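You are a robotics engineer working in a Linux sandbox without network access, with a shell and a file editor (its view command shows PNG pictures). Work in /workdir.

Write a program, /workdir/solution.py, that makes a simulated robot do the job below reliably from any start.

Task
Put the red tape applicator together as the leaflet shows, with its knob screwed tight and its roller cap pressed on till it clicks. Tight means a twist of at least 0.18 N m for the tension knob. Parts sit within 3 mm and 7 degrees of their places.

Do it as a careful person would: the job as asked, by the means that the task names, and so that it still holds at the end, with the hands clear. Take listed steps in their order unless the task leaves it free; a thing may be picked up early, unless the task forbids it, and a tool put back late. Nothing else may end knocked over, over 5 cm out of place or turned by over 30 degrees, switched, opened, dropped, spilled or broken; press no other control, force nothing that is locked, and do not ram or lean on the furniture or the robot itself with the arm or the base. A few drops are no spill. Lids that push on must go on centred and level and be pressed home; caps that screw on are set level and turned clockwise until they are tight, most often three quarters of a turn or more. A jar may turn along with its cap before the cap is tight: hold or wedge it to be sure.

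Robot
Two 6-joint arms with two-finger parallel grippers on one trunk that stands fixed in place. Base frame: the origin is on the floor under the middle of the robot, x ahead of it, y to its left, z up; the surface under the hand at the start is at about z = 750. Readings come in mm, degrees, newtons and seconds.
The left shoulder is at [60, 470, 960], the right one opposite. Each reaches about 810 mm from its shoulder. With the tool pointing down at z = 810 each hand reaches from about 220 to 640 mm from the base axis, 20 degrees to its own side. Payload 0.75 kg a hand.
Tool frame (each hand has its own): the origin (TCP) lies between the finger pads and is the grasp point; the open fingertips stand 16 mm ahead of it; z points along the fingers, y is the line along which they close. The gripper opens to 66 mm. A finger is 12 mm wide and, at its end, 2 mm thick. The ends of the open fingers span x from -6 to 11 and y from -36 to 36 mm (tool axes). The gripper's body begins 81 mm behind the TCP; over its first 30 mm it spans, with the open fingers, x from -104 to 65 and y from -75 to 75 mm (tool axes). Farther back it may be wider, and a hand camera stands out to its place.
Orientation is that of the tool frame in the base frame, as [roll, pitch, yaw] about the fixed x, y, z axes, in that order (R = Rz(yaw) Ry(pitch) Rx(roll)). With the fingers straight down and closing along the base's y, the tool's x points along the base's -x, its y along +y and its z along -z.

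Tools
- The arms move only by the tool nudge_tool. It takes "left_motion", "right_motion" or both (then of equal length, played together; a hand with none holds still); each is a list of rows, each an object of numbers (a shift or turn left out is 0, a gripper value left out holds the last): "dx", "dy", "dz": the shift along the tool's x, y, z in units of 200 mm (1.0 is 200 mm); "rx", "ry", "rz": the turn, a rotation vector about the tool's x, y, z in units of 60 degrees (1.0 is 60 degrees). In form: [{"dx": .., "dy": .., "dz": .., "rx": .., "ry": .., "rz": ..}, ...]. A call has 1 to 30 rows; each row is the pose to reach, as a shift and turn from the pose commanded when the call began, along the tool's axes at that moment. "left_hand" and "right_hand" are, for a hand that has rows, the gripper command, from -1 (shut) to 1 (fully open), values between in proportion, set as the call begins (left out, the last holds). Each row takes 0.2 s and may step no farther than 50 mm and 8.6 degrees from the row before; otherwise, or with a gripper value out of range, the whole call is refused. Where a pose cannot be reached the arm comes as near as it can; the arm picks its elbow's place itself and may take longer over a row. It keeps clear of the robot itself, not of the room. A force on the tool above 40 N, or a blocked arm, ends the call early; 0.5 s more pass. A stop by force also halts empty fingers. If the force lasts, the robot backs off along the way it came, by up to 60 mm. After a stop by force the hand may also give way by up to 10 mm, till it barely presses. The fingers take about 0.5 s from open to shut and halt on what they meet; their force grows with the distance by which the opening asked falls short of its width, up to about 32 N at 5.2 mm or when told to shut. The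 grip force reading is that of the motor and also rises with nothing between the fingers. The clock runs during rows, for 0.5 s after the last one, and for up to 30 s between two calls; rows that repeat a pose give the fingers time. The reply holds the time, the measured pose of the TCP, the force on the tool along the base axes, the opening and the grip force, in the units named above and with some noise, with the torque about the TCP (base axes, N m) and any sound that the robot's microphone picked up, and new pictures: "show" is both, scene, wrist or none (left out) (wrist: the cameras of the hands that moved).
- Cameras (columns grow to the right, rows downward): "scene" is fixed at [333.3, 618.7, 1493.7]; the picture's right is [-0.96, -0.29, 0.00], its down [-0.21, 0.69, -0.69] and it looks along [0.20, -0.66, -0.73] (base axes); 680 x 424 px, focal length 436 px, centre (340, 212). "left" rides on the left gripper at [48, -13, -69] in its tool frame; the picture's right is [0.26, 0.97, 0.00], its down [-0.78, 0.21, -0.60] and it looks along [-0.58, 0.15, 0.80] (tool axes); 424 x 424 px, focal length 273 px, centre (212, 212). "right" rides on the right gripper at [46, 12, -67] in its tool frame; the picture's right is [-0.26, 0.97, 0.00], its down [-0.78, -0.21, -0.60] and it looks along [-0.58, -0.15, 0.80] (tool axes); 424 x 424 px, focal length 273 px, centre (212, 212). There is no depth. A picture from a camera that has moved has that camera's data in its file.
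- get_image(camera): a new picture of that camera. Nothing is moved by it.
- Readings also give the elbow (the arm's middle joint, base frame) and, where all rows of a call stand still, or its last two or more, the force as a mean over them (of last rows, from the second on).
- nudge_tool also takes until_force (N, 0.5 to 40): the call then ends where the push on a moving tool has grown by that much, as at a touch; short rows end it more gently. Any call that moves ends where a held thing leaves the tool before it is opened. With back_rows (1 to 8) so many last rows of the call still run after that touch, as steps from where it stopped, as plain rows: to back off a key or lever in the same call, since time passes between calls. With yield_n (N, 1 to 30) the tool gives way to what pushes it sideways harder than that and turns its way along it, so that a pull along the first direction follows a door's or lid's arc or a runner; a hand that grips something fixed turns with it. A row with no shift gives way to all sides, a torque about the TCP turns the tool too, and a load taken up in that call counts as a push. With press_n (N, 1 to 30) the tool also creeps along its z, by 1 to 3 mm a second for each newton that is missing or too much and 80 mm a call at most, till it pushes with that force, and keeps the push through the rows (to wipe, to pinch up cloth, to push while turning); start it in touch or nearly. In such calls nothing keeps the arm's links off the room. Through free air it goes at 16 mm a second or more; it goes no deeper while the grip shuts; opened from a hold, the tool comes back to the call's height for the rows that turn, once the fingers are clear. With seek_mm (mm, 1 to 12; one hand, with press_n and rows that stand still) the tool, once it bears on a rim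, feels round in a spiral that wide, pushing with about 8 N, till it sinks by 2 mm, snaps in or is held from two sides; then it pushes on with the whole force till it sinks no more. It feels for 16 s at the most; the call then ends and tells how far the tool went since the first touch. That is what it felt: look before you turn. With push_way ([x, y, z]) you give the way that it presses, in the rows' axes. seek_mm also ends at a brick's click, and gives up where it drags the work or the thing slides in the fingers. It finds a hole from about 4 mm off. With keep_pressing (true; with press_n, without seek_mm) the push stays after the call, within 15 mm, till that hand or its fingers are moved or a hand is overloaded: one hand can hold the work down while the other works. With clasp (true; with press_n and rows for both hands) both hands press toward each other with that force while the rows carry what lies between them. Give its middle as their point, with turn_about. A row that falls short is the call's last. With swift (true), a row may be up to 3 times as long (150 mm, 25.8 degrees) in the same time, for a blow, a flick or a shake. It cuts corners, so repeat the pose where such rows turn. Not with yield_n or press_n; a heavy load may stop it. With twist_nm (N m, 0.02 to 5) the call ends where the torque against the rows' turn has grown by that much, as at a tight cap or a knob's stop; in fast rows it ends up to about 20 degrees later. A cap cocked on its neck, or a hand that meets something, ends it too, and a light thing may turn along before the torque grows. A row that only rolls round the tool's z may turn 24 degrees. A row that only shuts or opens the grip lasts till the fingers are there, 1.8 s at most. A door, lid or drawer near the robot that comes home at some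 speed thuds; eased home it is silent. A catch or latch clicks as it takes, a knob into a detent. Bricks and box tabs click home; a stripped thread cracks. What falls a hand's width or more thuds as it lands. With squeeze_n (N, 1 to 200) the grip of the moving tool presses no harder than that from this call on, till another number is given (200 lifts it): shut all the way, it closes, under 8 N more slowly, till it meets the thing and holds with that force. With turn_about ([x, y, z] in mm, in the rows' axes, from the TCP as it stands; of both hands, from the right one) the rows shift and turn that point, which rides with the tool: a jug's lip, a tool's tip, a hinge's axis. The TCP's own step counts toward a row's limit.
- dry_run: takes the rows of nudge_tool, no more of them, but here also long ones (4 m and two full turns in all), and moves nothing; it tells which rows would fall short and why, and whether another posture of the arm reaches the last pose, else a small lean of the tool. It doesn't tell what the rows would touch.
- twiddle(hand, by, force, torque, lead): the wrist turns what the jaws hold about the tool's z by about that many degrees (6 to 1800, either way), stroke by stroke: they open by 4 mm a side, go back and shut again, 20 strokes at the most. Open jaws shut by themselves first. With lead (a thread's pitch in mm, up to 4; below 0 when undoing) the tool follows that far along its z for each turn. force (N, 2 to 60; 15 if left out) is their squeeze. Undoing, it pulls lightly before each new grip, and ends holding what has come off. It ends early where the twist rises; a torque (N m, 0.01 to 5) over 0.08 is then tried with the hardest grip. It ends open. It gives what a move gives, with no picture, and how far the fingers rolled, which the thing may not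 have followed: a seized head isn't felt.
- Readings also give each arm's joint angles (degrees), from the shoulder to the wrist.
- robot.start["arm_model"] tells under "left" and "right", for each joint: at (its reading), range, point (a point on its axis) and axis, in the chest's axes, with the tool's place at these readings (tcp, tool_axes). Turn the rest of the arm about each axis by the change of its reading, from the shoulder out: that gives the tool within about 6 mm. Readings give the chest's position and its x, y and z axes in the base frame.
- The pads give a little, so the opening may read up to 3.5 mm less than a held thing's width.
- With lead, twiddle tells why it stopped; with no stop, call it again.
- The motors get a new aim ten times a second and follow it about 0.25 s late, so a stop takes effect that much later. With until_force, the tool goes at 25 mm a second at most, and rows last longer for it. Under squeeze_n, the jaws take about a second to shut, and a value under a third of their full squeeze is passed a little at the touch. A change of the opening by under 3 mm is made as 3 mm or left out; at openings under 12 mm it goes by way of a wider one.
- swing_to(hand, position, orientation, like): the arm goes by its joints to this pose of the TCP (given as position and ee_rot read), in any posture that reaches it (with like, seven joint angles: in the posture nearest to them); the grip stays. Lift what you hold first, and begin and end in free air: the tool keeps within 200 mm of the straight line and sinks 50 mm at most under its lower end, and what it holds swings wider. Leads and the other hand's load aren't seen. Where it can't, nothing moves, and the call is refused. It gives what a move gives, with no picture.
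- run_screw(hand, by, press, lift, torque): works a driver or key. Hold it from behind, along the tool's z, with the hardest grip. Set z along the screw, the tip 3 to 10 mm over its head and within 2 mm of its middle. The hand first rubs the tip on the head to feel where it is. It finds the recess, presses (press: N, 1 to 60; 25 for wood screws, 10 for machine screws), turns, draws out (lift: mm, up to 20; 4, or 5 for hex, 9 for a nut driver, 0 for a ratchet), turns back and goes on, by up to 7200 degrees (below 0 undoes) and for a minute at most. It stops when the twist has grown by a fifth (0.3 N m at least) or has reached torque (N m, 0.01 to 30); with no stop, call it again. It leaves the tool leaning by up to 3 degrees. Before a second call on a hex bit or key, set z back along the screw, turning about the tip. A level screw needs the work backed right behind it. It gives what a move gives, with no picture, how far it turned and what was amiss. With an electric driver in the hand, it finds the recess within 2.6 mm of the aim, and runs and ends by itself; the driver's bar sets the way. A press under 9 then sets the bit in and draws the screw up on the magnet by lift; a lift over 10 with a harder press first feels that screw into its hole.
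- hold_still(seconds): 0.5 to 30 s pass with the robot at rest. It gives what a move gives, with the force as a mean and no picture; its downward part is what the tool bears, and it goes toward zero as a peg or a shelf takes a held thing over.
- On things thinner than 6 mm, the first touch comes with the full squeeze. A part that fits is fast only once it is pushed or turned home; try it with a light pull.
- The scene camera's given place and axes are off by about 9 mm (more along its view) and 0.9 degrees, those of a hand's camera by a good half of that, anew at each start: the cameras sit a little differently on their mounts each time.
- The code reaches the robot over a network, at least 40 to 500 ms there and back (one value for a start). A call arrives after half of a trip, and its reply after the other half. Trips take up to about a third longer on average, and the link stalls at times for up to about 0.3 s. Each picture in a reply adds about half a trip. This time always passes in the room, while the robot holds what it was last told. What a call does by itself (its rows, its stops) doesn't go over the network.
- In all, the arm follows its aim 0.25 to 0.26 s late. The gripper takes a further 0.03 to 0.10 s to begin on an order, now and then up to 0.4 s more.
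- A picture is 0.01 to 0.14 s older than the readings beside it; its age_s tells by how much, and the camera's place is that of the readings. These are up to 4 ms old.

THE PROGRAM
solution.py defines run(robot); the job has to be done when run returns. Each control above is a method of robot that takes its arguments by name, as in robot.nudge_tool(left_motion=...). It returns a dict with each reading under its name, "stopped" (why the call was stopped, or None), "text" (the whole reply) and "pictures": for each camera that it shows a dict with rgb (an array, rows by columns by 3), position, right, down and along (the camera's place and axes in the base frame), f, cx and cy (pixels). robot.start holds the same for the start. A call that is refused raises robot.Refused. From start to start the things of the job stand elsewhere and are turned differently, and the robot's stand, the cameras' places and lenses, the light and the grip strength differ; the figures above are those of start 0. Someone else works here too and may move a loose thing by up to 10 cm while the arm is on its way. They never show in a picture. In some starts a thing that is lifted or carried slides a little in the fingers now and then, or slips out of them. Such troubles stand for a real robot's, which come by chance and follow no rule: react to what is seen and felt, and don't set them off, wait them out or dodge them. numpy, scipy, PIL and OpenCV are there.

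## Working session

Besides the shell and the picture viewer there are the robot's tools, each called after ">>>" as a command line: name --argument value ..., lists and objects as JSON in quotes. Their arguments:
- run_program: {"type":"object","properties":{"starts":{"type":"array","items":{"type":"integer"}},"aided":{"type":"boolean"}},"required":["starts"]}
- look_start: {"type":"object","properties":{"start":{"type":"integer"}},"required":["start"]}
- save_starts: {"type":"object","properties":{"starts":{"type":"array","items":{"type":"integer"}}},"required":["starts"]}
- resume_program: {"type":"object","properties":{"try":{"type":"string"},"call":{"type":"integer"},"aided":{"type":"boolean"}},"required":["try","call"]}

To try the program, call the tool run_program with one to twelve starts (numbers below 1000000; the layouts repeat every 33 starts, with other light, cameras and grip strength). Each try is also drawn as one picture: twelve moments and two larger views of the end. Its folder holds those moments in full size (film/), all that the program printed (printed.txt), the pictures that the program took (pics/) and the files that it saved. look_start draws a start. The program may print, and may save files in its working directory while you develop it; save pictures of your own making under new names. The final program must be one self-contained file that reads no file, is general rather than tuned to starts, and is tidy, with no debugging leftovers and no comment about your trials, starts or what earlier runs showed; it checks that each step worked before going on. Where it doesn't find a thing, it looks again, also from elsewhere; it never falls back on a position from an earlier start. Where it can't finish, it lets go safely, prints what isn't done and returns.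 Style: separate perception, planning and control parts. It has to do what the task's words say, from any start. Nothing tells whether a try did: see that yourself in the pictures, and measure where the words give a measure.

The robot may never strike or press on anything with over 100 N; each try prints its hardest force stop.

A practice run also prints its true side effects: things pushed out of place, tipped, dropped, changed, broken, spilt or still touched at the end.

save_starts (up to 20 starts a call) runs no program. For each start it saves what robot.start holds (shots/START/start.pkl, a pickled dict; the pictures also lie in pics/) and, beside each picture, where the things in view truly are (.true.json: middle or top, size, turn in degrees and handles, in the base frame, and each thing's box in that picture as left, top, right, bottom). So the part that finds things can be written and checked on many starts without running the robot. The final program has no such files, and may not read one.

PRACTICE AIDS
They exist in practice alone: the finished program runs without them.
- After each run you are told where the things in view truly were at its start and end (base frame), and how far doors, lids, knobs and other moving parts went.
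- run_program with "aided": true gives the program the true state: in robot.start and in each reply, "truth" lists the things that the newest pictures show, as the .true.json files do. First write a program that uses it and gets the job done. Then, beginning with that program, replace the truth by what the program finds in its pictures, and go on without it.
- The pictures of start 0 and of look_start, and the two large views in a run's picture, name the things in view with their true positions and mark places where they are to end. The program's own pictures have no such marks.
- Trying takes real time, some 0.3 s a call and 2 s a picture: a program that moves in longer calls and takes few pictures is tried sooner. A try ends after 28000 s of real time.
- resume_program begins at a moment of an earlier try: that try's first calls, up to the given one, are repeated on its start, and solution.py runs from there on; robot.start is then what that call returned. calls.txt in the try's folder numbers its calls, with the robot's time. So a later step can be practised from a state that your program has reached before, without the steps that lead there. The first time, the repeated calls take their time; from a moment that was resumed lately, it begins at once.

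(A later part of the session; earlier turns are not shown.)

```bash
cd /workdir; cat src/e_planning.py src/f_control.py
```

```text
# ---------------------------------------------------------------- planning

REACH = 598.0


def azimuth(arm, point):
    x, y = np.asarray(point)[:2] - arm.shoulder[:2]
    return np.arctan2(y, x)


def view_poses(arm, point, distance, lowest, rolls=(0,)):
    """Tool poses from which the point shows above the fingers, those that look most steeply first."""
    ray = arm.mount[:3, :3] @ (0, -0.41, 0.912)
    found = []
    for turn, tilt, roll in product(range(-90, 91, 15), range(-15, 41, 5), rolls):
        place = pointing((0, 0, 0), azimuth(arm, point) + turn * DEG, tilt * DEG, roll * DEG)
        place[:3, 3] = point - place[:3, :3] @ (arm.mount[:3, 3] + distance * ray)
        x, y, z = place[:3, 3]
        if 240 < arm.stretch(place) < REACH - 8 and z > lowest and x > 190 and y * SIDES[arm.side] > -120:
            found.append((np.arccos(-place[2, :3] @ ray) + 0.1 * abs(turn * DEG), place))
    return [place for _, place in sorted(found, key=lambda entry: entry[0])]


def view_pose(arm, point, distance, lowest=BOARD_Z + 110):
    for farther in range(0, 400, 30):
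        for place in view_poses(arm, point, distance + farther, lowest):
            if arm.solve(place) is not None:
                return place
    raise Trouble('no view of a place can be reached')


def telling_views(calibration, arm, point, count):
    """Views of the frame that together tell most about this arm's errors."""
    options = []
    for distance in range(230, 560, 40):
        if len(options) < 60:
            for place in view_poses(arm, point, distance, BOARD_Z + 130, (-15, 0, 15))[::4]:
                joints = arm.solve(place)
                if joints is not None and place[0, 3] < 480:
                    twists = np.c_[-arm.error_twists(joints), adjoint(calibration.stands[-1])[:, (0, 1, 5)]]
                    blur = spread(0.4, 0.15) * distance / 230
                    options.append((place, joints, adjoint(pose(-point)) @ twists / blur[:, None]))
    first = 18 * calibration.arms.index(arm)
    index = np.r_[first:first + 18, -3:0]
    known, chosen = np.linalg.inv(calibration.covariance[np.ix_(index, index)]), []
    for _ in range(min(count, len(options))):
        chosen.append(options.pop(np.argmax([np.linalg.slogdet(known + rate.T @ rate)[1] for _, _, rate in options])))
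        known = known + chosen[-1][2].T @ chosen[-1][2]
    return [place for place, _, _ in sorted(chosen, key=lambda option: option[1][5])]


def views_near(arm, tool, point):
    """Poses headed like this one from which the point shows, and a price for how far off each is."""
    views, prices = [], []
    for lean, distance, (right, down) in product((0, 15, 30, 45), (135, 175, 225),
                                                 ((0, -0.45), (-0.4, -0.3), (0.4, -0.3), (0, -0.1))):
        view = tool @ pose(turn=(0, lean * DEG, 0))
        ray = np.array([right, down, 1]) / norm((right, down, 1))
        view[:3, 3] = point - view[:3, :3] @ apply(arm.mount, distance * ray)
        in_range = view[2, 0] < 0.3 and 230 < arm.stretch(view) < REACH
        views.append(view)
        prices.append(norm(view[:3, 3] - tool[:3, 3]) / 600 + lean / 250 if in_range else np.inf)
    return np.array(views), np.array(prices)


def clearest_views(picture, scene, tool, marks):
    """Tool poses near this one, the best first for placing these marks: pairs of a name and a point on that thing."""
    arm, places, options = picture.arm, scene.places(), []
    point = apply(places[marks[0][0]], marks[0][1])
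    lowest = max(places[name][2, 3] + SHAPES[name].height for name, _ in marks) + 12
    views, prices = views_near(arm, tool, point)
    points = hand_points(picture.opening, picture.held)
    clear = Relief(scene).gaps(views, points, 20) > 12
    for view, price in zip(views[clear], prices[clear]):
        joints = arm.solve(view) if price < np.inf and apply(view, points)[:, 2].min() > lowest else None
        if joints is not None:
            sights = [Sight(picture.foreseen(joints=joints), scene, name, places[name]) for name, _ in marks]
            options.append((price + sum(sight.doubt(mark[1]) for sight, mark in zip(sights, marks)), view))
    return [view for _, view in sorted(options, key=lambda option: option[0])] or [view_pose(arm, point, 230, lowest + 70)]


class Relief:
    """Heights of all that stands about, on a grid of 1 mm. Beyond the board the room is given a wide berth."""
    CORNER, CELLS = np.array([0, -800]), np.array([900, 1600])

    def __init__(self, scene, *without):
        x, y = np.ogrid[:self.CELLS[0], :self.CELLS[1]]
        x, y = x + self.CORNER[0] - scene.board[0, 3], y + self.CORNER[1] - scene.board[1, 3]
        (a, b), (c, d) = scene.board[:2, :2]
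        beyond = np.maximum(a * x + c * y - BOARD_SIZE[0] / 2, 0.5 * (np.abs(b * x + d * y) - BOARD_SIZE[1] / 2))
        heights = np.clip((beyond - 30) / 0.6, 0, 255).astype(np.uint8)
        heights[:STAND_FRONT] = np.maximum(heights[:STAND_FRONT], int(STAND_TOP - BOARD_Z))
        solids = [apply(place, solid.corners) for name, place in scene.others(*without) for solid in SHAPES[name].bodies]
        for corners in sorted(solids, key=lambda corners: corners[:, 2].max()):
            hull = cv2.convexHull(((corners[:, :2] - self.CORNER)[:, ::-1] * 8).astype(np.int32))
            cv2.fillConvexPoly(heights, hull, int(corners[:, 2].max() - BOARD_Z), shift=3)
        if scene.brace is not None:
            x, y, z = (apply(scene.brace, HAND_OUTLINE) - (*self.CORNER, BOARD_Z)).astype(int).T
            np.maximum.at(heights, (x, y), z.clip(0, 255).astype(np.uint8))
        self.widened, self.mishaps = {}, scene.mishaps
        for reach in range(1, 21):
            heights = cv2.dilate(heights, cv2.getStructuringElement(reach % 2, (3, 3)))
            if reach in (1, 3, 6, 10, 20):
                self.widened[reach] = heights

    def gaps(self, places, points, reach):
        """For each pose, the least height of its points over what lies within this reach of them."""
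        world = points @ places[:, :3, :3].transpose(0, 2, 1) + places[:, None, :3, 3]
        x, y = np.moveaxis((world[..., :2] - self.CORNER).round().clip(0, self.CELLS - 1).astype(int), -1, 0)
        return (world[..., 2] - BOARD_Z - self.widened[reach][x, y]).min(1)

    def crowding(self, places, opening):
        """A price for how near the hand comes to things, or to where it met with a mishap, at each pose."""
        fingers, price = finger_points(opening), 0
        for mishap in self.mishaps:
            turn = np.arccos(((places[:, :3, :3] * mishap[:3, :3]).sum((1, 2)) / 2 - 0.5).clip(-1, 1))
            price = price + 3 * (norm(places[:, :3, 3] - mishap[:3, 3]) < 70) * (1 - turn / (30 * DEG)).clip(0)
        for points, reach, least, fine in ((fingers, 1, -1, np.inf), (fingers, 3, -1, 3), (fingers, 6, -1, 1),
                                           (HAND_OUTLINE, 10, 4, np.inf), (HAND_OUTLINE, 20, 10, 2),
                                           (BODY_POINTS, 10, 4, 1)):
            price = price + np.where(self.gaps(places, points, reach) < least, fine, 0)
        return price


class Pinch:
    """A way to hold a thing: at this spot of its top, this deep, across this width, maybe by a part on it."""

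    def __init__(self, top, depth, width, spot=(0, 0), heading=0, by=None, price=0):
        self.top, self.depth, self.width, self.spot, self.heading = top, depth, width, spot, heading * DEG
        self.by, self.price = by, price
        self.pad = np.array([TIP[0] - 0.04 * depth, 0, TIP[2] - depth / 2])

    def hold(self, tilt):
        """The tool's pose in the thing's axes."""
        corner = max((x - self.pad[0]) * np.sin(tilt) for x in (-0.9, 8.9))
        z = self.top - self.depth + self.depth / 2 * np.cos(tilt) + corner
        return pointing((*self.spot, z), self.heading, tilt) @ pose(-self.pad)


PINCHES = {
    'frame': [pinch for heading in range(0, 360, 20) for pinch in (
        Pinch(SPINDLE_TOP, 18, 8, SPINDLE, heading),
        Pinch(SPINDLE_TOP, 9, 8, SPINDLE, heading, by='hub', price=4),
        Pinch(PLATE_TOP + 85, 11, 30, SPINDLE, heading, by='knob'))],
    'ring': [Pinch(8, 7.2, 32)],
    'hub': [Pinch(53, 14, 22, heading=45)],
    'tape': [Pinch(48, 22, 12.7, (0, y)) for y in (-44.2, 44.2)],
    'collar': [Pinch(8, 7.2, 26)],
    'knob': [Pinch(16, 11, 30, heading=15)],
    'roller': [Pinch(54, 24, 22)],
    'cap': [Pinch(14, 11.5, 15)],
    'bar': [Pinch(60, 18, 3, heading=heading) for heading in (0, 180)],
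    'grip': [Pinch(41.4, 10, 12.4)],
    'holder': [Pinch(20, 14, 49.8)],
}
TILTS = (0, 7, 14, 21, 28, 33, 37, 41, 45, 49, -14, -28)
RELEASE_PLAY = 10.0
GRIP_DROP = 10.5
BRACE_SPOT = (70, 23)
# Heights over the spindle's top, and how far the hand that turns the knob reaches out at each.
KNOB_HAND_SWEEP = (-10, 55, 70, 80), (38, 72, 75, 110)


def alike(name, place):
    """The poses in which the thing fills the same space."""
    return np.array([place @ flat(0, 0, yaw, 0) for yaw in np.arange(0, 359 * DEG, SHAPES[name].period or 10 * DEG)])


def effort(arm, relief, places, opening):
    """A price for working at each pose: the arm's stretch, the wrist's turn and the nearness of things."""
    stretch = np.maximum(arm.stretch(places), arm.stretch(up(40) @ places))
    x, y = (places[:, :2, 3] - arm.shoulder[:2]).T
    turn = np.abs(wrap(np.arctan2(-places[:, 1, 0], -places[:, 0, 0]) - np.arctan2(y, x))) / DEG
    price = (turn / 80) ** 2 + np.maximum(stretch - 560, 0) / 20
    price[(stretch > REACH) | (arm.stretch(places) < 215) | (turn > 150)] = np.inf
    able = np.isfinite(price)
    price[able] += relief.crowding(places[able], opening)
    return price


def easiest(arm, relief, places, hold, opening, prices=0):
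    """The lowest price of working with this hold on a thing at one of these poses, and that pose."""
    prices = prices + effort(arm, relief, places @ hold, opening)
    for index in np.argsort(prices)[:4]:
        if np.isfinite(prices[index]) and arm.solve(places[index] @ hold) is not None:
            return prices[index], places[index]
    return np.inf, None


Move = namedtuple('Move', 'price arm name pinch hold opening start goal')


def plan_move(scene, arms, name, goals, prices=0, tilts=TILTS):
    """The easiest way to take a thing to one of these poses, or None."""
    here, there, moves = Relief(scene), Relief(scene, name, *scene.riders(name)), []
    starts = alike(name, scene.loose[name])
    for tilt, arm, pinch, play in product(tilts, arms, PINCHES[name], (18, 11)):
        price, hold = max(tilt / 7, -tilt / 4) + 1.5 * (play < 18) + pinch.price, pinch.hold(tilt * DEG)
        if pinch.by in (None, *scene.mounted) and all(price < move.price for move in moves):
            taking, start = easiest(arm, here, starts, hold, pinch.width + play)
            if start is not None:
                putting, goal = easiest(arm, there, goals, hold, pinch.width + RELEASE_PLAY, prices)
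                if goal is not None:
                    moves.append(Move(price + taking + putting, arm, name, pinch, hold, pinch.width + play, start, goal))
    return min(moves, key=lambda move: move.price, default=None)


def seats(scene, name):
    """The poses in which a part may be let go on the frame."""
    spot, z, _ = SEATS[name]
    seat = scene.loose['frame'] @ flat(*spot, 0, z + (GRIP_DROP if name == 'grip' else 0))
    return alike(name, seat)


def brace_pose(scene, arm):
    """A pose in which shut fingers bear on the frame's plate, clear of a hand that turns the knob, or None."""
    frame, relief, options = scene.loose['frame'], Relief(scene), []
    places = np.array([
        frame @ pointing((*BRACE_SPOT, PLATE_TOP + 3), heading * DEG, tilt * DEG) @ flat(0, 0, roll * DEG, 0) @ pose(-TIP)
        for heading, tilt, roll in product(range(150, 221, 10), range(15, 36, 5), range(90, 271, 15))])
    points = np.array([apply(inv(frame @ flat(*SPINDLE, 0, SPINDLE_TOP)) @ place, HAND_OUTLINE) for place in places])
    room = (norm(points[..., :2]) - np.interp(points[..., 2], *KNOB_HAND_SWEEP)).min(1)
    prices = np.maximum(40 - room, 0) / 3 + relief.crowding(places, 0)
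    for index in np.flatnonzero((room > 10) & np.isfinite(prices)):
        joints = arm.solve(places[index])
        if joints is not None and joints[4] > 20 * DEG:
            options.append((prices[index] + joints[3] ** 2 + (joints[5] / 2) ** 2, places[index]))
            log('   brace', options[-1][0], room[index], joints / DEG) if options[-1][0] <= min(o[0] for o in options) else 0  #D
    return min(options, key=lambda option: option[0], default=(0, None))[1]


def raised(arm, place, z):
    """The pose lifted to this height, and drawn in as far as the arm needs."""
    place = up(max(0, z - place[2, 3])) @ place
    inward = np.r_[arm.shoulder[:2] - place[:2, 3], 0]
    return pose(inward / norm(inward) * 1.2 * max(0, arm.stretch(place) - REACH)) @ place


def route(arm, relief, joints, goal, points):
    """The ends of the lowest swing that takes these points of the hand clear from above here to above the goal."""
    start = arm.place(joints)
    for z in np.arange(min(start[2, 3], goal[2, 3]), BOARD_Z + 330, 15):
        ends = raised(arm, start, z), raised(arm, goal, z)
        first, last = arm.solve(ends[0], joints, 0), arm.solve(ends[1], spare=1)
        if first is not None and last is not None:
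            shares = np.linspace(0, 1, int(np.abs(last - first).max() / (2.5 * DEG)) + 3)
            places = np.array([arm.place(first + (last - first) * share) for share in shares])
            if relief.gaps(places, points, 20).min() > 10:
                return ends
    raise Trouble('no free way for the hand')


def free_spots(scene, name, spots):
    """Those of these poses in which the thing stands on the board, well clear of all others."""
    shape, relief = SHAPES[name], Relief(scene, name, *scene.riders(name))
    inside = np.array([scene.within_board(apply(spot, shape.underside)).min() > 4 for spot in spots])
    return spots[inside & (relief.gaps(spots, shape.underside, 20) > -1)]


def strain_at_work(arms, frame):
    """By how much the arms are short of reaching all seats on the frame with the fingers straight down."""
    left, right = (arm.shoulder[:2] for arm in arms)
    spindle, pin, socket, notch = (apply(frame, (*spot, 0))[:2] for spot in (SPINDLE, PIN, SOCKET, NOTCH))
    return max(norm(spindle - left) - 560, norm(pin - right) - 565, norm(socket - right) - 570,
               norm(notch - right) - 645, abs(wrap(yaw_of(frame) + 90 * DEG)) / DEG - 40)


def in_the_way(scene, frame):
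    """The loose things that leave too little room for work on a frame at this pose."""
    room = Prism(rectangle(-100, 105, -78, 70), -10, 200)
    return [name for name, place in scene.loose.items() if name != 'frame'
            and room.distance(apply(inv(frame) @ place, SHAPES[name].underside)).min() < 0]


def work_place(scene, arms):
    """Where the frame is best worked on, and the things that have to make way for that."""
    options = []
    for x, y, yaw in product(range(320, 430, 10), range(-60, 70, 10), range(-120, -59, 15)):
        frame = flat(x, y, yaw * DEG)
        strain, inside = strain_at_work(arms, frame), scene.within_board(apply(frame, SHAPES['frame'].underside)).min()
        if strain < 15 and inside > -12:
            names = in_the_way(scene, frame)
            price = max(strain, -15) / 5 + 4 * max(strain, 0) + max(0, 5 - inside) / 2 + abs(yaw + 90) / 30
            price += 3 * len(names) + 100 * (scene_hits(scene, frame, 'holder'))
            options.append((price, frame, [name for name in names if name not in ('holder', 'bar')]))
    return min(options, key=lambda option: option[0])[1:]


def scene_hits(scene, frame, name):
    points = apply(inv(frame) @ scene.loose[name], SHAPES[name].underside)
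    return Prism(rectangle(-95, 95, -65, 61), -10, 200).distance(points).min() < 0


def frame_stops(scene, goal):
    """Free poses for the frame on its way to a goal, and a price for each."""
    spots = np.array([flat(x, y, yaw * DEG) for x in goal[0, 3] + np.arange(-60, 121, 20)
                      for y in goal[1, 3] + np.arange(-90, 91, 30) for yaw in range(0, 360, 30)])
    spots = free_spots(scene, 'frame', spots)
    prices = [norm(spot[:2, 3] - goal[:2, 3]) / 15 + abs(wrap(yaw_of(spot) - yaw_of(goal))) for spot in spots]
    best = np.argsort(prices)[:120]
    return spots[best], np.array(prices)[best]


def side_spots(scene, name, frame, near):
    """Free poses on the board, away from a frame at work, and a price for each."""
    spots = np.array([flat(x, y) for x in range(220, 520, 20) for y in range(-460, 461, 20)])
    away = Prism(rectangle(-105, 110, -85, 75), -10, 200).distance(apply(inv(frame), spots[:, :3, 3]))
    spots = free_spots(scene, name, spots[away > SHAPES[name].radius])
    side = 1 if SEATS[name][0] is SPINDLE else -1
    prices = np.maximum(norm(spots[:, :2, 3] - (60, 470 * side)) - 480, 0) / 10
    prices += norm(spots[:, :2, 3] - near) / 150
    best = np.argsort(prices)[:25]
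    yaws = alike(name, np.eye(4)) if SHAPES[name].period != np.pi else alike('ring', np.eye(4))
    return (spots[best, None] @ yaws).reshape(-1, 4, 4), np.repeat(prices[best], len(yaws))


def within_reach(scene, arms, name):
    """Whether a hand can take the thing at all."""
    return plan_move(scene, arms, name, alike(name, scene.loose[name]), tilts=TILTS[::2]) is not None


def making_way(scene, arms, name):
    """A neighbour that keeps the hands from this thing, and poses close by in which it does not."""
    near = sorted(set(scene.loose) - {name, 'frame', 'bar'}, key=lambda other: norm((scene.loose[other] - scene.loose[name])[:2, 3]))
    for other in near[:3]:
        shifts = polygon(38, 12) if other == 'holder' else np.r_[polygon(70, 8), polygon(130, 8)]
        spots = free_spots(scene, other, np.array([pose((*shift, 0)) @ scene.loose[other] for shift in shifts]))
        spots = [spot for spot in spots if within_reach(scene.supposing(other, spot), arms, name)]
        if spots and plan_move(scene, arms, other, np.array(spots)):
            return other, np.array(spots)
    raise Trouble(f'the {name} cannot be reached')


# ---------------------------------------------------------------- control

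class Hand:
    """Moves one hand to true poses, leading each soft joint by its sag and its friction.

    joints, place: where the hand is; target: the joints last wanted; aim: the joints last commanded;
    way: how each joint last moved, from -1 to 1; held: the name of what it holds and that thing's pose in the tool.
    """

    def __init__(self, robot, side):
        self.robot, self.side, self.arm = robot, side, Arm(robot.start, side)
        self.way, self.held, self.pinch, self.hold, self.sounds = np.zeros(6), None, None, None, []
        self.note(robot.start)
        self.picture = Picture(self.arm, robot.start)
        self.target, self.aim = self.joints, self.joints + self.lead(self.joints, self.way)

    @property
    def place(self):
        return self.arm.place(self.joints)

    def load(self):
        """The pose of the held thing."""
        return self.place @ self.held[1]

    def note(self, reply):
        self.reply, self.joints, self.opening = reply, self.arm.read(reply), reply[self.side + '_gripper_width']
        self.torque = reply[self.side + '_torque'][2]
        if reply.get('heard'):
            log('   heard', reply['heard'])  #D
            self.sounds.append(str(reply['heard']))

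    def holds(self):
        """Whether the fingers still stand as wide as what they took."""
        return self.held is not None and -4.5 < self.opening - self.pinch.width < 2.5 and self.opening > 0.6

    def heard(self, word):
        return any(word in sound for sound in self.sounds)

    def check_grip(self):
        if self.held and not self.holds():
            raise Trouble(f'the {self.held[0]} is not between the fingers')

    def lead(self, joints, way):
        """By how much the command has to be ahead of joints that move this way."""
        load = np.clip(np.sin(joints[1]), -0.3, 0.8)
        sag = np.array([0, -0.72 - 0.9 * load, -0.52, 0, 0, 0])
        return (sag + way * np.array([0.24, 0.48 + 0.45 * load, 0.38, 0.15, 0.08, 0.18])) * DEG

    def send(self, aims, **options):
        back = inv(self.arm.chain(self.aim)[0])
        rows = [untwist(back @ self.arm.chain(aim)[0]) / spread(200, 60) for aim in aims]
        motion = [dict(zip(('dx', 'dy', 'dz', 'rx', 'ry', 'rz'), map(float, row))) for row in rows]
        self.note(self.robot.nudge_tool(**{self.side + '_motion': motion}, **options))
        self.aim = aims[-1]
        if self.reply['stopped']:
            log('   stopped:', self.reply['stopped'])  #D
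            self.target, self.aim = self.joints, self.joints + self.lead(self.joints, self.way)
        self.check_grip()

    def follow(self, path, **options):
        """Runs along a path of joints; tells whether it got to the end."""
        offset, aims = self.aim - self.target - self.lead(self.target, self.way), []
        for joints in path:
            self.way, self.target = np.clip(self.way + (joints - self.target) / (0.06 * DEG), -1, 1), joints
            aims.append(joints + self.lead(joints, self.way) + offset)
        for first in range(0, len(aims), 30):
            self.send(aims[first:first + 30], **options)
            if self.reply['stopped']:
                return False
        return True

    def reach(self, goal, near=None):
        joints = self.arm.solve(goal, near, spare=1)
        if joints is None:
            raise Trouble('a pose is out of reach')
        return joints

    def swing(self, goal, speed=30):
        """Goes by the joints to a pose, through free air."""
        end, start = self.reach(goal), self.joints
        places = [self.arm.place(start + (end - start) * share) for share in np.linspace(0, 1, 9)]
        steps = np.array([untwist(inv(a) @ b) for a, b in zip(places, places[1:])])
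        rows = int(8 * 1.57 * max(norm(steps[:, :3]).max() / speed, norm(steps[:, 3:]).max() / (7 * DEG))) + 2
        self.target = self.aim - self.lead(start, self.way)
        if not self.follow([start + (end - start) * share for share in eased(rows)] + [end]):
            raise Trouble('the arm was stopped on its way')
        self.aim = np.clip(self.aim, *(self.joints + self.lead(self.joints, way) for way in (-1.5, 1.5)))
        self.target = self.joints

    def slide(self, goal, speed=12, **options):
        """Goes straight to a pose; tells whether it got to the end."""
        start, path = self.arm.place(self.target), [self.target]
        step = untwist(inv(start) @ goal)
        for share in eased(int(1.57 * max(norm(step[:3]) / speed, norm(step[3:]) / (4 * DEG))) + 1):
            path.append(self.reach(between(start, goal, share), path[-1]))
        return self.follow(path[1:] + path[-1:], **options)

    def shift(self, step, speed=4, **options):
        return self.slide(pose(step) @ self.arm.place(self.target), speed, **options)

    def strain(self):
        """How far the hand is from where it is sent, which tells how hard it presses."""
        return self.place[:3, 3] - self.arm.place(self.target)[:3, 3]

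    def approach(self, goal, swerve=0):
        """Comes down on a pose close by in an arc, as joints that stick land truly only at the end of a longer move."""
        path, side = [self.target], azimuth(self.arm, goal[:3, 3]) + np.pi / 2
        for share, height in ((0.3, 3), (0.8, 7), (1, 10), (0.7, 9), (0.35, 7), (0.1, 4.5), (0, 2), (0, 0.6), (0, 0), (0, 0)):
            offset = (swerve * share * np.cos(side), swerve * share * np.sin(side), height)
            path.append(self.reach(pose(offset) @ goal, path[-1]))
        self.follow(path[1:])

    def settle(self, goal, point, tolerance, tries=5, swerve=0):
        """In free air, corrects until this point of the tool is where the goal has it."""
        for attempt in range(tries):
            miss = apply(goal, point) - apply(self.place, point)
            log('   settle', miss)  #D
            if norm(miss) > (7.5 if attempt else 15):
                raise Trouble('something holds the hand up')
            if norm(miss[:2]) < tolerance * (1 + attempt / 6) and abs(miss[2]) < 1.2 + tolerance:
                break
            self.approach(pose(0.75 * miss) @ self.arm.place(self.target), swerve)
        joints = self.arm.solve(goal, self.joints, spare=1)
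        self.target = self.joints if joints is None else joints

    def roll(self, angle):
        """Turns the last joint alone, counter-clockwise from above."""
        shares = np.linspace(0, 1, int(abs(angle) / (20 * DEG)) + 2)[1:]
        self.follow([self.target + np.r_[np.zeros(5), angle * share] for share in shares])

    def turn(self, angle, lead=0, **options):
        """Turns the held thing clockwise about its upright, sinking by the lead for each turn; tells if it got there."""
        start, path = self.arm.place(self.target), [self.target]
        centre = apply(start, self.held[1][:3, 3])
        for turned in np.linspace(0, angle, int(angle / (8.01 * DEG)) + 2)[1:]:
            goal = pose(centre - (0, 0, lead * turned / (2 * np.pi)), (0, 0, -turned)) @ pose(-centre) @ start
            path.append(self.reach(goal, path[-1]))
        return self.follow(path[1:], **options)

    def travel(self, goal, relief):
        """Goes up, across and down to a pose, clear of all things."""
        first, last = route(self.arm, relief, self.joints, goal, hand_points(self.opening, self.held))
        if norm(first[:3, 3] - self.place[:3, 3]) > 1:
            self.slide(first, 20)
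        self.swing(last, 22 if self.held else 35)
        if norm(last[:3, 3] - goal[:3, 3]) > 1:
            self.slide(goal, 20)

    def fingers(self, opening):
        return {self.side + '_hand': float(np.clip(2 * opening / FULL_OPENING - 1, -1, 1))}

    def grip(self, opening, **options):
        self.send([self.aim] * 3, **self.fingers(opening), **options)

    def open(self):
        if self.opening < FULL_OPENING - 3:
            self.grip(FULL_OPENING)

    def look(self):
        self.send([self.aim], show='wrist')
        self.picture = Picture(self.arm, self.reply, self.held)
        return self.picture


def eased(rows):
    return np.sin(np.linspace(0, np.pi / 2, rows + 1)[1:]) ** 2
```

```bash
cd /workdir; sed -n 1,300p src/g_job.py
```

```text
# ---------------------------------------------------------------- the job

LOOSE_THINGS = ('ring', 'cap', 'grip', 'tape', 'hub', 'holder', 'roller', 'knob', 'collar')
# Where a part is tried on its guide, along and across the fingers' width.
HOPS = ((0, 0), (0, 0), (-1, 0), (0, 1.2), (0, -1.2), (1.2, 0), (-2.2, 0), (0, 2.2), (0, -2.2), (2.2, 0))
PITCH, STROKE = 1.25, 240 * DEG
# The twist that the knob is given, and the least that counts when the fingers slip; both leave room for friction.
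TWIST_WANTED, TWIST_ENOUGH = 0.38, 0.31
ATTEMPTS = 7


class Bench:
    """Both hands and what they know of the scene; keeps that knowledge true by looking."""

    def __init__(self, robot):
        self.hands = {side: Hand(robot, side) for side in SIDES}
        self.arms = [hand.arm for hand in self.hands.values()]
        self.scene, self.calibration, self.missing = Scene(), Calibration(self.arms), {}

    def go(self, hand, goal):
        if self.scene.board is None:
            hand.swing(goal)
        else:
            hand.travel(goal, Relief(self.scene))

    def park(self, hand):
        rest = pointing((290, 420 * SIDES[hand.side], 1010), 0)
        if norm(hand.place[:3, 3] - rest[:3, 3]) > 40:
            self.go(hand, rest)

    def use(self, arm):
        """The hand of this arm, with the other one out of its way or holding the frame."""
        left, right = self.hands.values()
        if arm is right.arm:
            self.park(left)
            self.scene.brace = None
        elif self.scene.brace is None:
            self.park(right)
        return self.hands[arm.side]

    def survey(self):
        pictures = []
        for arm in self.arms:
            hand = self.use(arm)
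            own = [hand.picture]
            for x, y in ((260, 60), (520, 60), (540, 230), (500, 400), (250, 410), (250, 240)):
                self.go(hand, view_pose(arm, np.array([x, y * SIDES[arm.side], BOARD_Z]), 330, BOARD_Z + 170))
                own.append(hand.look())
            arm.mount = max(map(fit_mount, own), key=lambda fit: fit[1])[0]
            pictures += own[1:]
        for fit in filter(None, (find_frame(picture, self.scene) for picture in pictures)):
            self.calibration.add(fit)
        self.calibrate(4)
        for arm in self.arms:
            arm.board_tone = board_tone([picture for picture in pictures if picture.arm is arm])
        self.scene.board = find_board(pictures)
        for name in LOOSE_THINGS:
            fit = find_thing(pictures, self.scene, name)
            if fit:
                self.record(name, fit.place)
        for name in LOOSE_THINGS:
            if name not in self.scene.loose:
                self.search(name)

    def calibrate(self, views):
        for arm in self.arms[::-1]:
            hand = self.use(arm)
            for place in telling_views(self.calibration, arm, self.calibration.stands[-1][:3, 3] + (0, 0, 20), views):
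                self.go(hand, place)
                fit = find_frame(hand.look(), self.scene, self.calibration.stands[-1])
                log('  cal', arm.side, fit and (fit.count, fit.support, fit.agreement), len(self.calibration.stands))  #D
                if fit:
                    self.calibration.add(fit)
        self.scene.loose['frame'] = self.calibration.stands[-1]

    def record(self, name, place):
        self.scene.loose[name] = level(place, BOARD_Z)
        self.missing.pop(name, None)
        if name == 'holder' and 'bar' not in self.scene.mounted:
            self.scene.loose['bar'] = flat(*place[:2, 3], wrap(yaw_of(place) + 90 * DEG, np.pi) - 90 * DEG, BOARD_Z + 3)

    def search(self, name):
        """Looks for a thing around where it was, then all over the board."""
        points = list(apply(self.scene.board, list(product((-80, 80), range(-320, 321, 160), [0]))))
        last = self.missing.get(name, self.scene.loose.get(name))
        if last is not None:
            points = sorted(points + [np.r_[last[:2, 3], BOARD_Z]], key=lambda point: norm(point - last[:3, 3]))
        for point in points:
            hand = self.use(self.arms[int(point[1] < 0)])
            self.go(hand, view_pose(hand.arm, point, 300, BOARD_Z + 150))
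            if name == 'frame':
                fit = find_frame(hand.look(), self.scene, last)
            else:
                fit = find_thing([hand.look()], self.scene, name)
            log('  search', name, point, fit and fit.place[:3, 3], truth(name))  #D
            if fit:
                self.record(name, fit.place)
                return fit
        raise Trouble(f'the {name} is not to be seen')

    def views(self, hand, tool, *marks):
        return clearest_views(hand.picture.foreseen(opening=hand.opening, held=hand.held), self.scene, tool, marks)

    def sight(self, picture, name, point):
        """A loose thing's pose, level and true to this picture at this point of it; None if it is far from where it was."""
        last = self.scene.loose[name]
        fit = best_fit(picture, self.scene, name, last, belief((3, 3, 1), (0.3, 0.3, 2 if name == 'frame' else 6)))
        if not fit.holds(40, 0.7 if name == 'frame' else 0.85):
            fit = locate(picture, self.scene, name, last[:2, 3])
        log('  seen', name, fit and (fit.place[:3, 3], yaw_of(fit.place) / DEG, fit.count, fit.support, fit.agreement), truth(name))  #D
        if fit is None:
            self.missing[name] = last
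            return None
        keep(fit)  #D
        place = level_about(fit.place, point)
        self.record(name, place)
        return place

    def see_frame(self, hand, tool, point):
        """The frame's pose as seen from near this tool pose, true at this point of it."""
        for view in self.views(hand, tool, ('frame', point))[:5:2]:
            self.go(hand, view)
            frame = self.sight(self.look(hand), 'frame', point)
            if frame is not None:
                return frame
        raise Trouble('the frame is not where it was')

    def glance(self, picture, name, place, prior):
        """The fit of a thing that the hand is close over, or None if too little of it shows."""
        fit = best_fit(picture, self.scene, name, place, prior)
        log('  glance', name, fit.place[:3, 3] - place[:3, 3], fit.count, fit.support, fit.agreement)  #D
        if fit.count > 30 and (fit.quality() < 0.9 or norm(fit.place[:3, 3] - place[:3, 3]) > 8):
            keep(fit)  #D
            self.missing[name] = place
            raise Trouble(f'the {name} has been moved')
        return fit if fit.holds(40, 0.7) else None

    def look(self, hand, known=True):
        """A picture from this hand, which also tells how a held thing sits between the fingers."""
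        picture = hand.look()
        if hand.held:
            fit = fit_held(picture, hand.pinch.pad, known)
            log('  in hand', untwist(inv(picture.tool()) @ fit.place @ inv(hand.held[1]))[3:] / DEG, (inv(picture.tool()) @ fit.place - hand.held[1])[:3, 3], fit.count, fit.support, fit.agreement, hand.opening)  #D
            keep(fit) if fit.quality() < 1.5 else 0  #D
            if fit.quality() > 1:
                hand.held = picture.held = (fit.name, inv(picture.tool()) @ fit.place)
        return picture


class Handling(Bench):
    """Takes things up, and stands them elsewhere."""

    def take(self, name, plan):
        """Looks at a thing from above until it is where the plan has it, then picks it up."""
        seen = 'holder' if name == 'bar' else name
        point = (*(SPINDLE if name == 'frame' else (0, 0)), SHAPES[seen].height)
        for _ in range(4):
            move = plan()
            if move is None:
                raise Trouble(f'the {name} cannot be reached')
            hand = self.use(move.arm)
            log(' take', name, move.arm.side, 'tilt', lean_of(move.hold) / DEG, 'price', move.price, move.start[:3, 3])  #D
            hand.open()
            self.go(hand, self.views(hand, move.start @ move.hold, (seen, point))[0])
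            found = self.sight(hand.look(), seen, point)
            if found is None:
                self.search(seen)
                continue
            place, period = self.scene.loose[name], SHAPES[name].period
            turn = wrap(yaw_of(place) - yaw_of(move.start), period) if period else 0
            if norm(place[:2, 3] - move.start[:2, 3]) < 10 and abs(turn) < 16 * DEG:
                start = flat(*place[:2, 3], yaw_of(move.start) + turn, place[2, 3] + 0.7 * (found[2, 3] - BOARD_Z))
                self.pick_up(hand, move._replace(start=start), seen)
                return hand, move
        raise Trouble(f'the {name} is not where it was seen')

    def pick_up(self, hand, move, seen):
        name, grasp = move.name, move.start @ move.hold
        above = up(move.pinch.depth + 8) @ grasp
        hand.grip(move.opening)
        self.go(hand, above)
        hand.settle(above, TIP, 1.0, swerve=6)
        self.glance(hand.look(), seen, self.scene.loose[seen], belief((3, 3, 1.5), (0.4, 0.4, 3)))
        hand.slide(grasp, 8)
        hand.settle(grasp, TIP, 1.2, 2)
        hand.grip(0)
        log('  gripped', hand.place[:3, 3] - grasp[:3, 3], hand.opening)  #D
        held = inv(move.hold)
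        held[:3, 3] += (inv(hand.place) @ move.start - held)[:3, 3] * (1, 0, 1)
        hand.held, hand.pinch, hand.hold = (name, held), move.pinch, move.hold
        del self.scene.loose[name]
        hand.check_grip()
        hand.slide(up(25) @ grasp, 8)
        self.look(hand, known=False)

    def set_down(self, hand, goal):
        self.go(hand, up(15) @ goal @ inv(hand.held[1]))
        self.look(hand)
        self.hover(hand, up(6) @ goal, 1.5)
        hand.slide(up(-2) @ goal @ inv(hand.held[1]), 4)
        self.record(hand.held[0], hand.load())
        log('  set down', (hand.load() - goal)[:3, 3])  #D
        self.let_go(hand)

    def hover(self, hand, place, tolerance):
        """Brings the held thing to rest in this pose."""
        held = hand.held[1]
        if norm(untwist(inv(hand.load()) @ place) / spread(12, 3)) > 1:
            hand.slide(up(6) @ place @ inv(held), 6)
        hand.approach(place @ inv(held), 6)
        hand.settle(place @ inv(held), held[:3, 3], tolerance, swerve=6)

    def let_go(self, hand):
        hand.held = None
        hand.grip(max(hand.pinch.width + RELEASE_PLAY, 13))
        hand.slide(raised(hand.arm, hand.place, hand.place[2, 3] + hand.pinch.depth + 25), 12)
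        hand.open()

    def carry(self, name, goals, prices=0):
        hand, move = self.take(name, lambda: plan_move(self.scene, self.arms, name, goals, prices))
        self.set_down(hand, move.goal)

    def set_aside(self, name, frame):
        self.carry(name, *side_spots(self.scene, name, frame, self.scene.loose[name][:2, 3]))

    def easiest_for(self, hand, places, prices=0):
        """Of these poses for the thing that this hand took last, the one that it reaches best, or None."""
        hold = inv(hand.held[1]) if hand.held else hand.hold
        return easiest(hand.arm, Relief(self.scene), places, hold, hand.pinch.width + RELEASE_PLAY, prices)[1]

    def put_away(self, hand):
        """Stands the held thing on a free spot of the board."""
        name = hand.held[0]
        if name == 'frame':
            spot = self.easiest_for(hand, *frame_stops(self.scene, work_place(self.scene, self.arms)[0]))
        elif name == 'holder':
            spot = level(hand.load(), BOARD_Z)
        else:
            spot = self.easiest_for(hand, *side_spots(self.scene, name, self.scene.loose['frame'], hand.place[:2, 3]))
        if spot is None:
            raise Trouble(f'there is no room for the {name}')
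        self.set_down(self.use(hand.arm), spot)

    def bring_frame(self):
        """Stands the frame where both hands reach it well."""
        goal, names = work_place(self.scene, self.arms)
        log('frame to', goal[:2, 3], yaw_of(goal) / DEG, names)  #D
        for name in names:
            self.set_aside(name, goal)
        for _ in range(2):
            if plan_move(self.scene, self.arms, 'frame', goal[None]) is None:
                self.carry('frame', *frame_stops(self.scene, goal))
        self.carry('frame', goal[None])
        fit = self.search('frame')
        if not self.scene.mounted:
            self.calibration.add(fit, moved=True)
            self.calibrate(2)

    def withdraw(self, hand):
        """After a setback: notes what has left the fingers, and lifts the hand clear."""
        if hand.held and (not hand.holds() or hand.held[0] in self.scene.mounted):
            if hand.held[0] not in self.scene.mounted:
                self.missing[hand.held[0]] = hand.load()
            hand.held = None
        if hand.held is None and hand.opening < FULL_OPENING - 3:
            hand.grip(hand.opening + RELEASE_PLAY)
        if hand.side == 'right' and self.scene.brace is not None:
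            self.use(hand.arm)
        if hand.place[2, 3] < BOARD_Z + 150:
            hand.slide(raised(hand.arm, hand.place, BOARD_Z + 160), 10)


class Job(Handling):
    """Mounts the parts in the leaflet's order."""

    def __init__(self, robot):
        super().__init__(robot)
        self.done, self.unconfirmed = [], []
        self.worker, self.knob_turns, self.knob_drags = None, 0, []

    def fetch(self, name):
        def plan():
            arms, tilts = (self.arms[:1], [0]) if name == 'knob' else (self.arms, TILTS)
            return plan_move(self.scene, arms, name, seats(self.scene, name), 0, tilts)
        if strain_at_work(self.arms, self.scene.loose['frame']) > (20 if self.scene.mounted else 0):
            self.bring_frame()
        if plan() is None and not within_reach(self.scene, self.arms, name):
            self.carry(*making_way(self.scene, self.arms, name))
        if plan() is None:
            self.set_aside(name, self.scene.loose['frame'])
        self.take(name, plan)

    def line_up(self, hand, guide):
        """Takes a fresh look at the held part and at the frame; gives the frame's pose and the part's seat on it."""
        name = hand.held[0]
        for _ in range(3):
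            goal, last = self.easiest_for(hand, seats(self.scene, name)), self.scene.loose['frame']
            if goal is None:
```

```bash
cd /workdir; sed -n 301,600p src/g_job.py
```

```text
                raise Trouble(f'the seat of the {name} cannot be reached')
            frame = self.see_frame(hand, goal @ inv(hand.held[1]), guide)
            if norm(apply(frame, guide) - apply(last, guide)) < 12:
                return frame, inv(last) @ goal
        raise Trouble('the frame does not stay in its place')

    def feel(self, hand, entry):
        """Presses the held part on its guide; tells whether it has gone in."""
        push, enough = (6, 2.2) if hand.held[0] in ('knob', 'cap') else (8, 4)
        hand.slide(up(-push) @ entry @ inv(hand.held[1]), 3)
        self.look(hand)
        log('   feel', 0, tuple((hand.load() - entry)[:3, 3] @ np.c_[np.cross(hand.place[:3, 1], (0, 0, 1)), hand.place[:3, 1], (0, 0, 1)]), hand.reply[hand.side + '_wrist_force'])  #D
        return (hand.load() - entry)[2, 3] < -enough and lean_of(hand.load()) < 5 * DEG

    def insert(self, hand):
        """Brings the held part into its guide; gives the pose in which it is to be let go."""
        name = hand.held[0]
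        spot, _, top = SEATS[name]
        guide = np.r_[spot, top]
        frame, seat = self.line_up(hand, guide)
        mouth = level(seat, top)
        self.go(hand, up(20) @ frame @ mouth @ inv(hand.held[1]))
        for number, (along, across) in enumerate(HOPS):
            hand.slide(up(9) @ frame @ mouth @ inv(hand.held[1]), 6)
            picture = self.look(hand)
            if name == 'knob' and number and tape_offset(picture, apply(frame, guide)[:2], 10)[2] > 5:
                hand.slide(up(-4) @ frame @ mouth @ inv(hand.held[1]), 3)
                return frame @ seat
            fit = self.glance(picture, 'frame', frame, belief((2.5, 2.5, 0.7) if number else 0.7, (0.2, 0.2, 0.5), pose(guide)))
            log('   guide', fit and apply(fit.place, guide) - apply(frame, guide))  #D
            frame = level_about(fit.place, guide) if fit else frame
            self.record('frame', frame)
            sideways = hand.place[:3, 1] * (1, 1, 0)
            entry = pose(along * np.cross(sideways, (0, 0, 1)) + across * sideways) @ frame @ mouth
            self.hover(hand, up(3.5) @ entry, 0.6)
            if self.feel(hand, entry):
                hand.shift(hand.strain() * (1, 1, 0))
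                felt = (hand.load() - frame @ mouth)[:3, 3] * (1, 1, 0) * (name != 'grip')
                return pose(felt) @ frame @ seat
            hand.shift((0, 0, 12))
        raise Trouble(f'the {name} does not go in')

    def lower(self, hand, goal):
        """Takes the held part down its guide, in stages so as not to force it."""
        name, held = hand.held
        rise = (hand.load() - goal)[2, 3]
        for height in [rise - 12] * int(rise > 20) + [-2]:
            hand.slide(up(height) @ goal @ inv(held), 8)
            log('  lower', height, (hand.load() - goal)[:3, 3] @ goal[:3, :3], hand.reply[hand.side + '_wrist_force'])  #D
            if (hand.load() - goal)[2, 3] > height + 7:
                raise Trouble(f'the {name} does not go down')
        if name == 'grip':
            hand.settle(goal @ inv(held), held[:3, 3], 1.0, 2)

    def put_on(self, hand):
        save(self, 'put_on', hand)  #D
        name, self.worker = hand.held[0], self.use(hand.arm)
        hand.sounds.clear()
        goal = self.insert(hand)
        if name not in ('knob', 'cap'):
            self.lower(hand, goal)
        self.scene.mounted[name] = flat(*SEATS[name][0], yaw_of(inv(self.scene.loose['frame']) @ goal), SEATS[name][1])
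        if name not in ('knob', 'cap'):
            self.let_go(hand)

    def press_cap(self, hand):
        """Pushes the cap down till it clicks, in the fingers or else under their tips."""
        seat = self.scene.places()['cap']
        if hand.held is None:
            hand.grip(0)
            self.go(hand, up(hand.pinch.depth + 8) @ seat @ hand.hold)
            hand.settle(up(hand.pinch.depth + 8) @ seat @ hand.hold, TIP, 0.7)
            hand.shift((0, 0, -8))
        spot = hand.place[:2, 3]
        for _ in range(9):
            if not hand.heard('snap'):
                hand.shift((*0.5 * (spot - hand.place[:2, 3]), -3))
                log('  press', hand.place[:3, 3], hand.reply[hand.side + '_wrist_force'])  #D
        if not hand.heard('snap'):
            raise Trouble('the cap does not click')
        self.let_go(hand)

    def steady(self):
        """Holds the frame down with the right hand's shut fingers, beside the socket, which would turn against them."""
        hand, spot = self.use(self.arms[1]), np.r_[PIN, PIN_TOP]
        hand.open()
        point = apply(self.scene.loose['frame'], spot)
        self.see_frame(hand, pointing(point, azimuth(hand.arm, point)), spot)
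        place = brace_pose(self.scene, hand.arm)
        if place is None:
            raise Trouble('there is no room to hold the frame')
        hand.grip(0)
        self.go(hand, up(25) @ place)
        hand.settle(up(25) @ place, TIP, 1.5)
        hand.slide(up(-2) @ place, 5)
        for _ in range(5):
            if hand.strain()[2] < 6:
                hand.shift((0, 0, -3))
        log('  braced', apply(inv(self.scene.loose['frame']) @ hand.place, TIP), hand.strain(), hand.reply[hand.side + '_wrist_force'])  #D
        self.scene.brace = hand.place

    def screw(self, hand):
        """Runs the knob down in long strokes till the twist rises; then tightens it."""
        if hand.held is None:
            hand.open()
            self.go(hand, up(8) @ self.easiest_for(hand, seats(self.scene, 'knob')) @ hand.hold)
        for _ in range(16):
            if hand.held is None:
                self.grip_knob(hand)
            start = hand.joints[5]
            free = hand.turn(np.clip(start + 135 * DEG, 10 * DEG, STROKE), PITCH, twist_nm=0.12)
            log('   turn', self.knob_turns, hand.joints[5] / DEG, hand.torque, (hand.place @ hand.held[1])[:3, 3], hand.opening, hand.reply[hand.side + '_wrist_force'])  #D
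            self.knob_turns += (start - hand.joints[5]) / (2 * np.pi)
            if free:
                self.knob_drags.append(hand.torque)
            self.release_knob(hand)
            if not free:
                self.grip_knob(hand)
                tight = self.tighten(hand, np.median(self.knob_drags or [0.2]))
                self.release_knob(hand)
                if tight:
                    return self.let_go(hand)
        raise Trouble('the knob does not get tight')

    def release_knob(self, hand):
        yaw = yaw_of(inv(self.scene.loose['frame']) @ hand.load())
        self.scene.mounted['knob'], hand.held = flat(*SPINDLE, yaw, SEATS['knob'][1]), None
        hand.open()

    def grip_knob(self, hand):
        """Turns the open hand back and takes the knob where it is seen."""
        knob = up(max(0, 6 - self.knob_turns) * PITCH) @ self.scene.places()['knob']
        hand.roll(STROKE / 2 - hand.joints[5])
        knob = min(alike('knob', knob), key=lambda place: abs(wrap(yaw_of(place @ hand.hold) - yaw_of(hand.place))))
        hand.slide(knob @ hand.hold, 5)
        fit = fit_knob(hand.look(), knob)
        log('   knob', fit.place[:3, 3] - knob[:3, 3], wrap(yaw_of(fit.place) - yaw_of(knob)) / DEG, fit.support, fit.agreement, truth('knob'), truth('frame'))  #D
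        if not fit.holds(30, 0.5):
            raise Trouble('the knob is not where it was')
        self.scene.loose['frame'] = pose((*(fit.place - knob)[:2, 3], 0)) @ self.scene.loose['frame']
        grasp = level(fit.place) @ hand.hold
        hand.slide(grasp, 5, **hand.fingers(42))
        hand.settle(grasp, (0, 0, 10), 0.9, 3)
        hand.grip(0)
        hand.held = ('knob', inv(hand.hold))
        hand.shift((0, 0, -3))

    def tighten(self, hand, drag):
        """Turns on in short steps till the twist, less the wrist's own drag, is high enough; False if it never is."""
        twists, peak = [0], 0
        for _ in range(25):
            hand.turn(3 * DEG)
            twists.append(hand.torque - drag)
            log('   tight', hand.joints[5] / DEG, twists[-1], (hand.place @ hand.held[1])[:3, 3], hand.opening, hand.reply[hand.side + '_wrist_force'])  #D
            peak = max(peak, np.mean(twists[-2:]))
            slipped = max(twists[-2:]) < peak - 0.1
            if peak > TWIST_WANTED or slipped:
                break
        return peak > TWIST_ENOUGH

    def brush_in(self, hand):
        """Brushes over the palm grip from both ends, which slides it off a shoulder of its notch."""
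        hand.grip(0)
        for way in (1, -1):
            start, end = (self.scene.places()['grip'] @ pose((way * x, 0, hand.pinch.depth + 2)) @ hand.hold
                          for x in (50, 28))
            self.go(hand, start)
            hand.settle(start, TIP, 0.7)
            hand.slide(end, 3)
        self.let_go(hand)

    def sits(self, hand, name):
        """Whether a look shows a mounted part in its place."""
        guide, shape = np.r_[SEATS[name][0], SEATS[name][2]], SHAPES[name]
        marks = [('frame', guide), (name, (0.8 * shape.radius, 0, shape.height))]
        for turn in (0, 45, -45):
            self.go(hand, self.views(hand, self.scene.places()[name] @ flat(0, 0, turn * DEG, 0) @ hand.hold, *marks)[0])
            frame = self.sight(hand.look(), 'frame', guide)
            if frame is None:
                self.search('frame')
                self.use(hand.arm)
                continue
            seat = frame @ self.scene.mounted[name]
            fit = fit_seated(hand.picture, self.scene, name, seat)
            middle = up(shape.height / 2)
            miss = untwist(inv(seat @ middle) @ fit.place @ middle)
            keep(fit)  #D
            log('  after', miss / spread(1, 1), fit.count, fit.support, fit.agreement, truth(name), truth('frame'))  #D
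            if fit.holds(12, 0.6) and norm(miss[:2]) < 2.5 and abs(miss[2]) < 4 and norm(miss[3:5]) < 6 * DEG:
                return name != 'grip' or abs(miss[4]) < 2.5 * DEG
        return False

    def mount(self, name):
        """Mounts one part, from whatever state an earlier attempt has left."""
        log('MOUNT', name)  #D
        for lost in list(self.missing):
            self.search(lost)
        if name not in self.scene.mounted:
            for hand in self.hands.values():
                if hand.held and (hand.held[0] != name or self.easiest_for(hand, seats(self.scene, name)) is None):
                    self.put_away(hand)
            if not any(hand.held for hand in self.hands.values()):
                self.fetch(name)
        if name == 'knob':
            self.steady()
        if name not in self.scene.mounted:
            self.put_on(next(hand for hand in self.hands.values() if hand.held))
        hand = self.use(self.worker.arm)
        if name == 'knob':
            self.screw(hand)
            self.park(self.use(self.arms[1]))
        elif name == 'cap':
            self.press_cap(hand)
        good = self.sits(hand, name)
        if name == 'grip' and not good:
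            self.brush_in(hand)
            good = self.sits(hand, name)
        log('  sits', good)  #D
        if not good:
            self.unconfirmed.append(name)
        self.done.append(name)

    def persist(self, step, *arguments):
        for attempt in range(ATTEMPTS):
            try:
                if attempt:
                    for hand in self.hands.values():
                        self.withdraw(hand)
                return step(*arguments)
            except Exception as setback:
                print(f'Setback: {setback}.')
                isinstance(setback, Trouble) or log(__import__('traceback').format_exc()[-700:])  #D
                self.scene.mishaps += [hand.place for hand in self.hands.values()]
                log('SETBACK', setback)  #D
                save(self, 'run')  #D
        for hand in self.hands.values():
            with suppress(Exception):
                self.withdraw(hand)
        raise Trouble('too many setbacks')

    def leave(self, hand):
        """Stands down what the hand still holds, and takes it clear."""
        if hand.held:
            self.put_away(hand)
        self.park(self.use(hand.arm))

    def run(self):
        try:
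            self.persist(self.survey)
            for name in SEATS:
                if name in self.done: continue  #D
                save(self, 'run')  #D
                self.persist(self.mount, name)
        except Trouble as trouble:
            print(f'Giving up: {trouble}.')
        finally:
            for hand in self.hands.values():
                with suppress(Trouble):
                    self.persist(self.leave, hand)
        undone = [name for name in SEATS if name not in self.done]
        print(f'Not mounted: {", ".join(undone)}.' if undone else 'All parts are mounted.')
        if self.unconfirmed:
            print(f'Not seen to sit right: {", ".join(self.unconfirmed)}.')


def run(robot):
    Job(robot).run()
```

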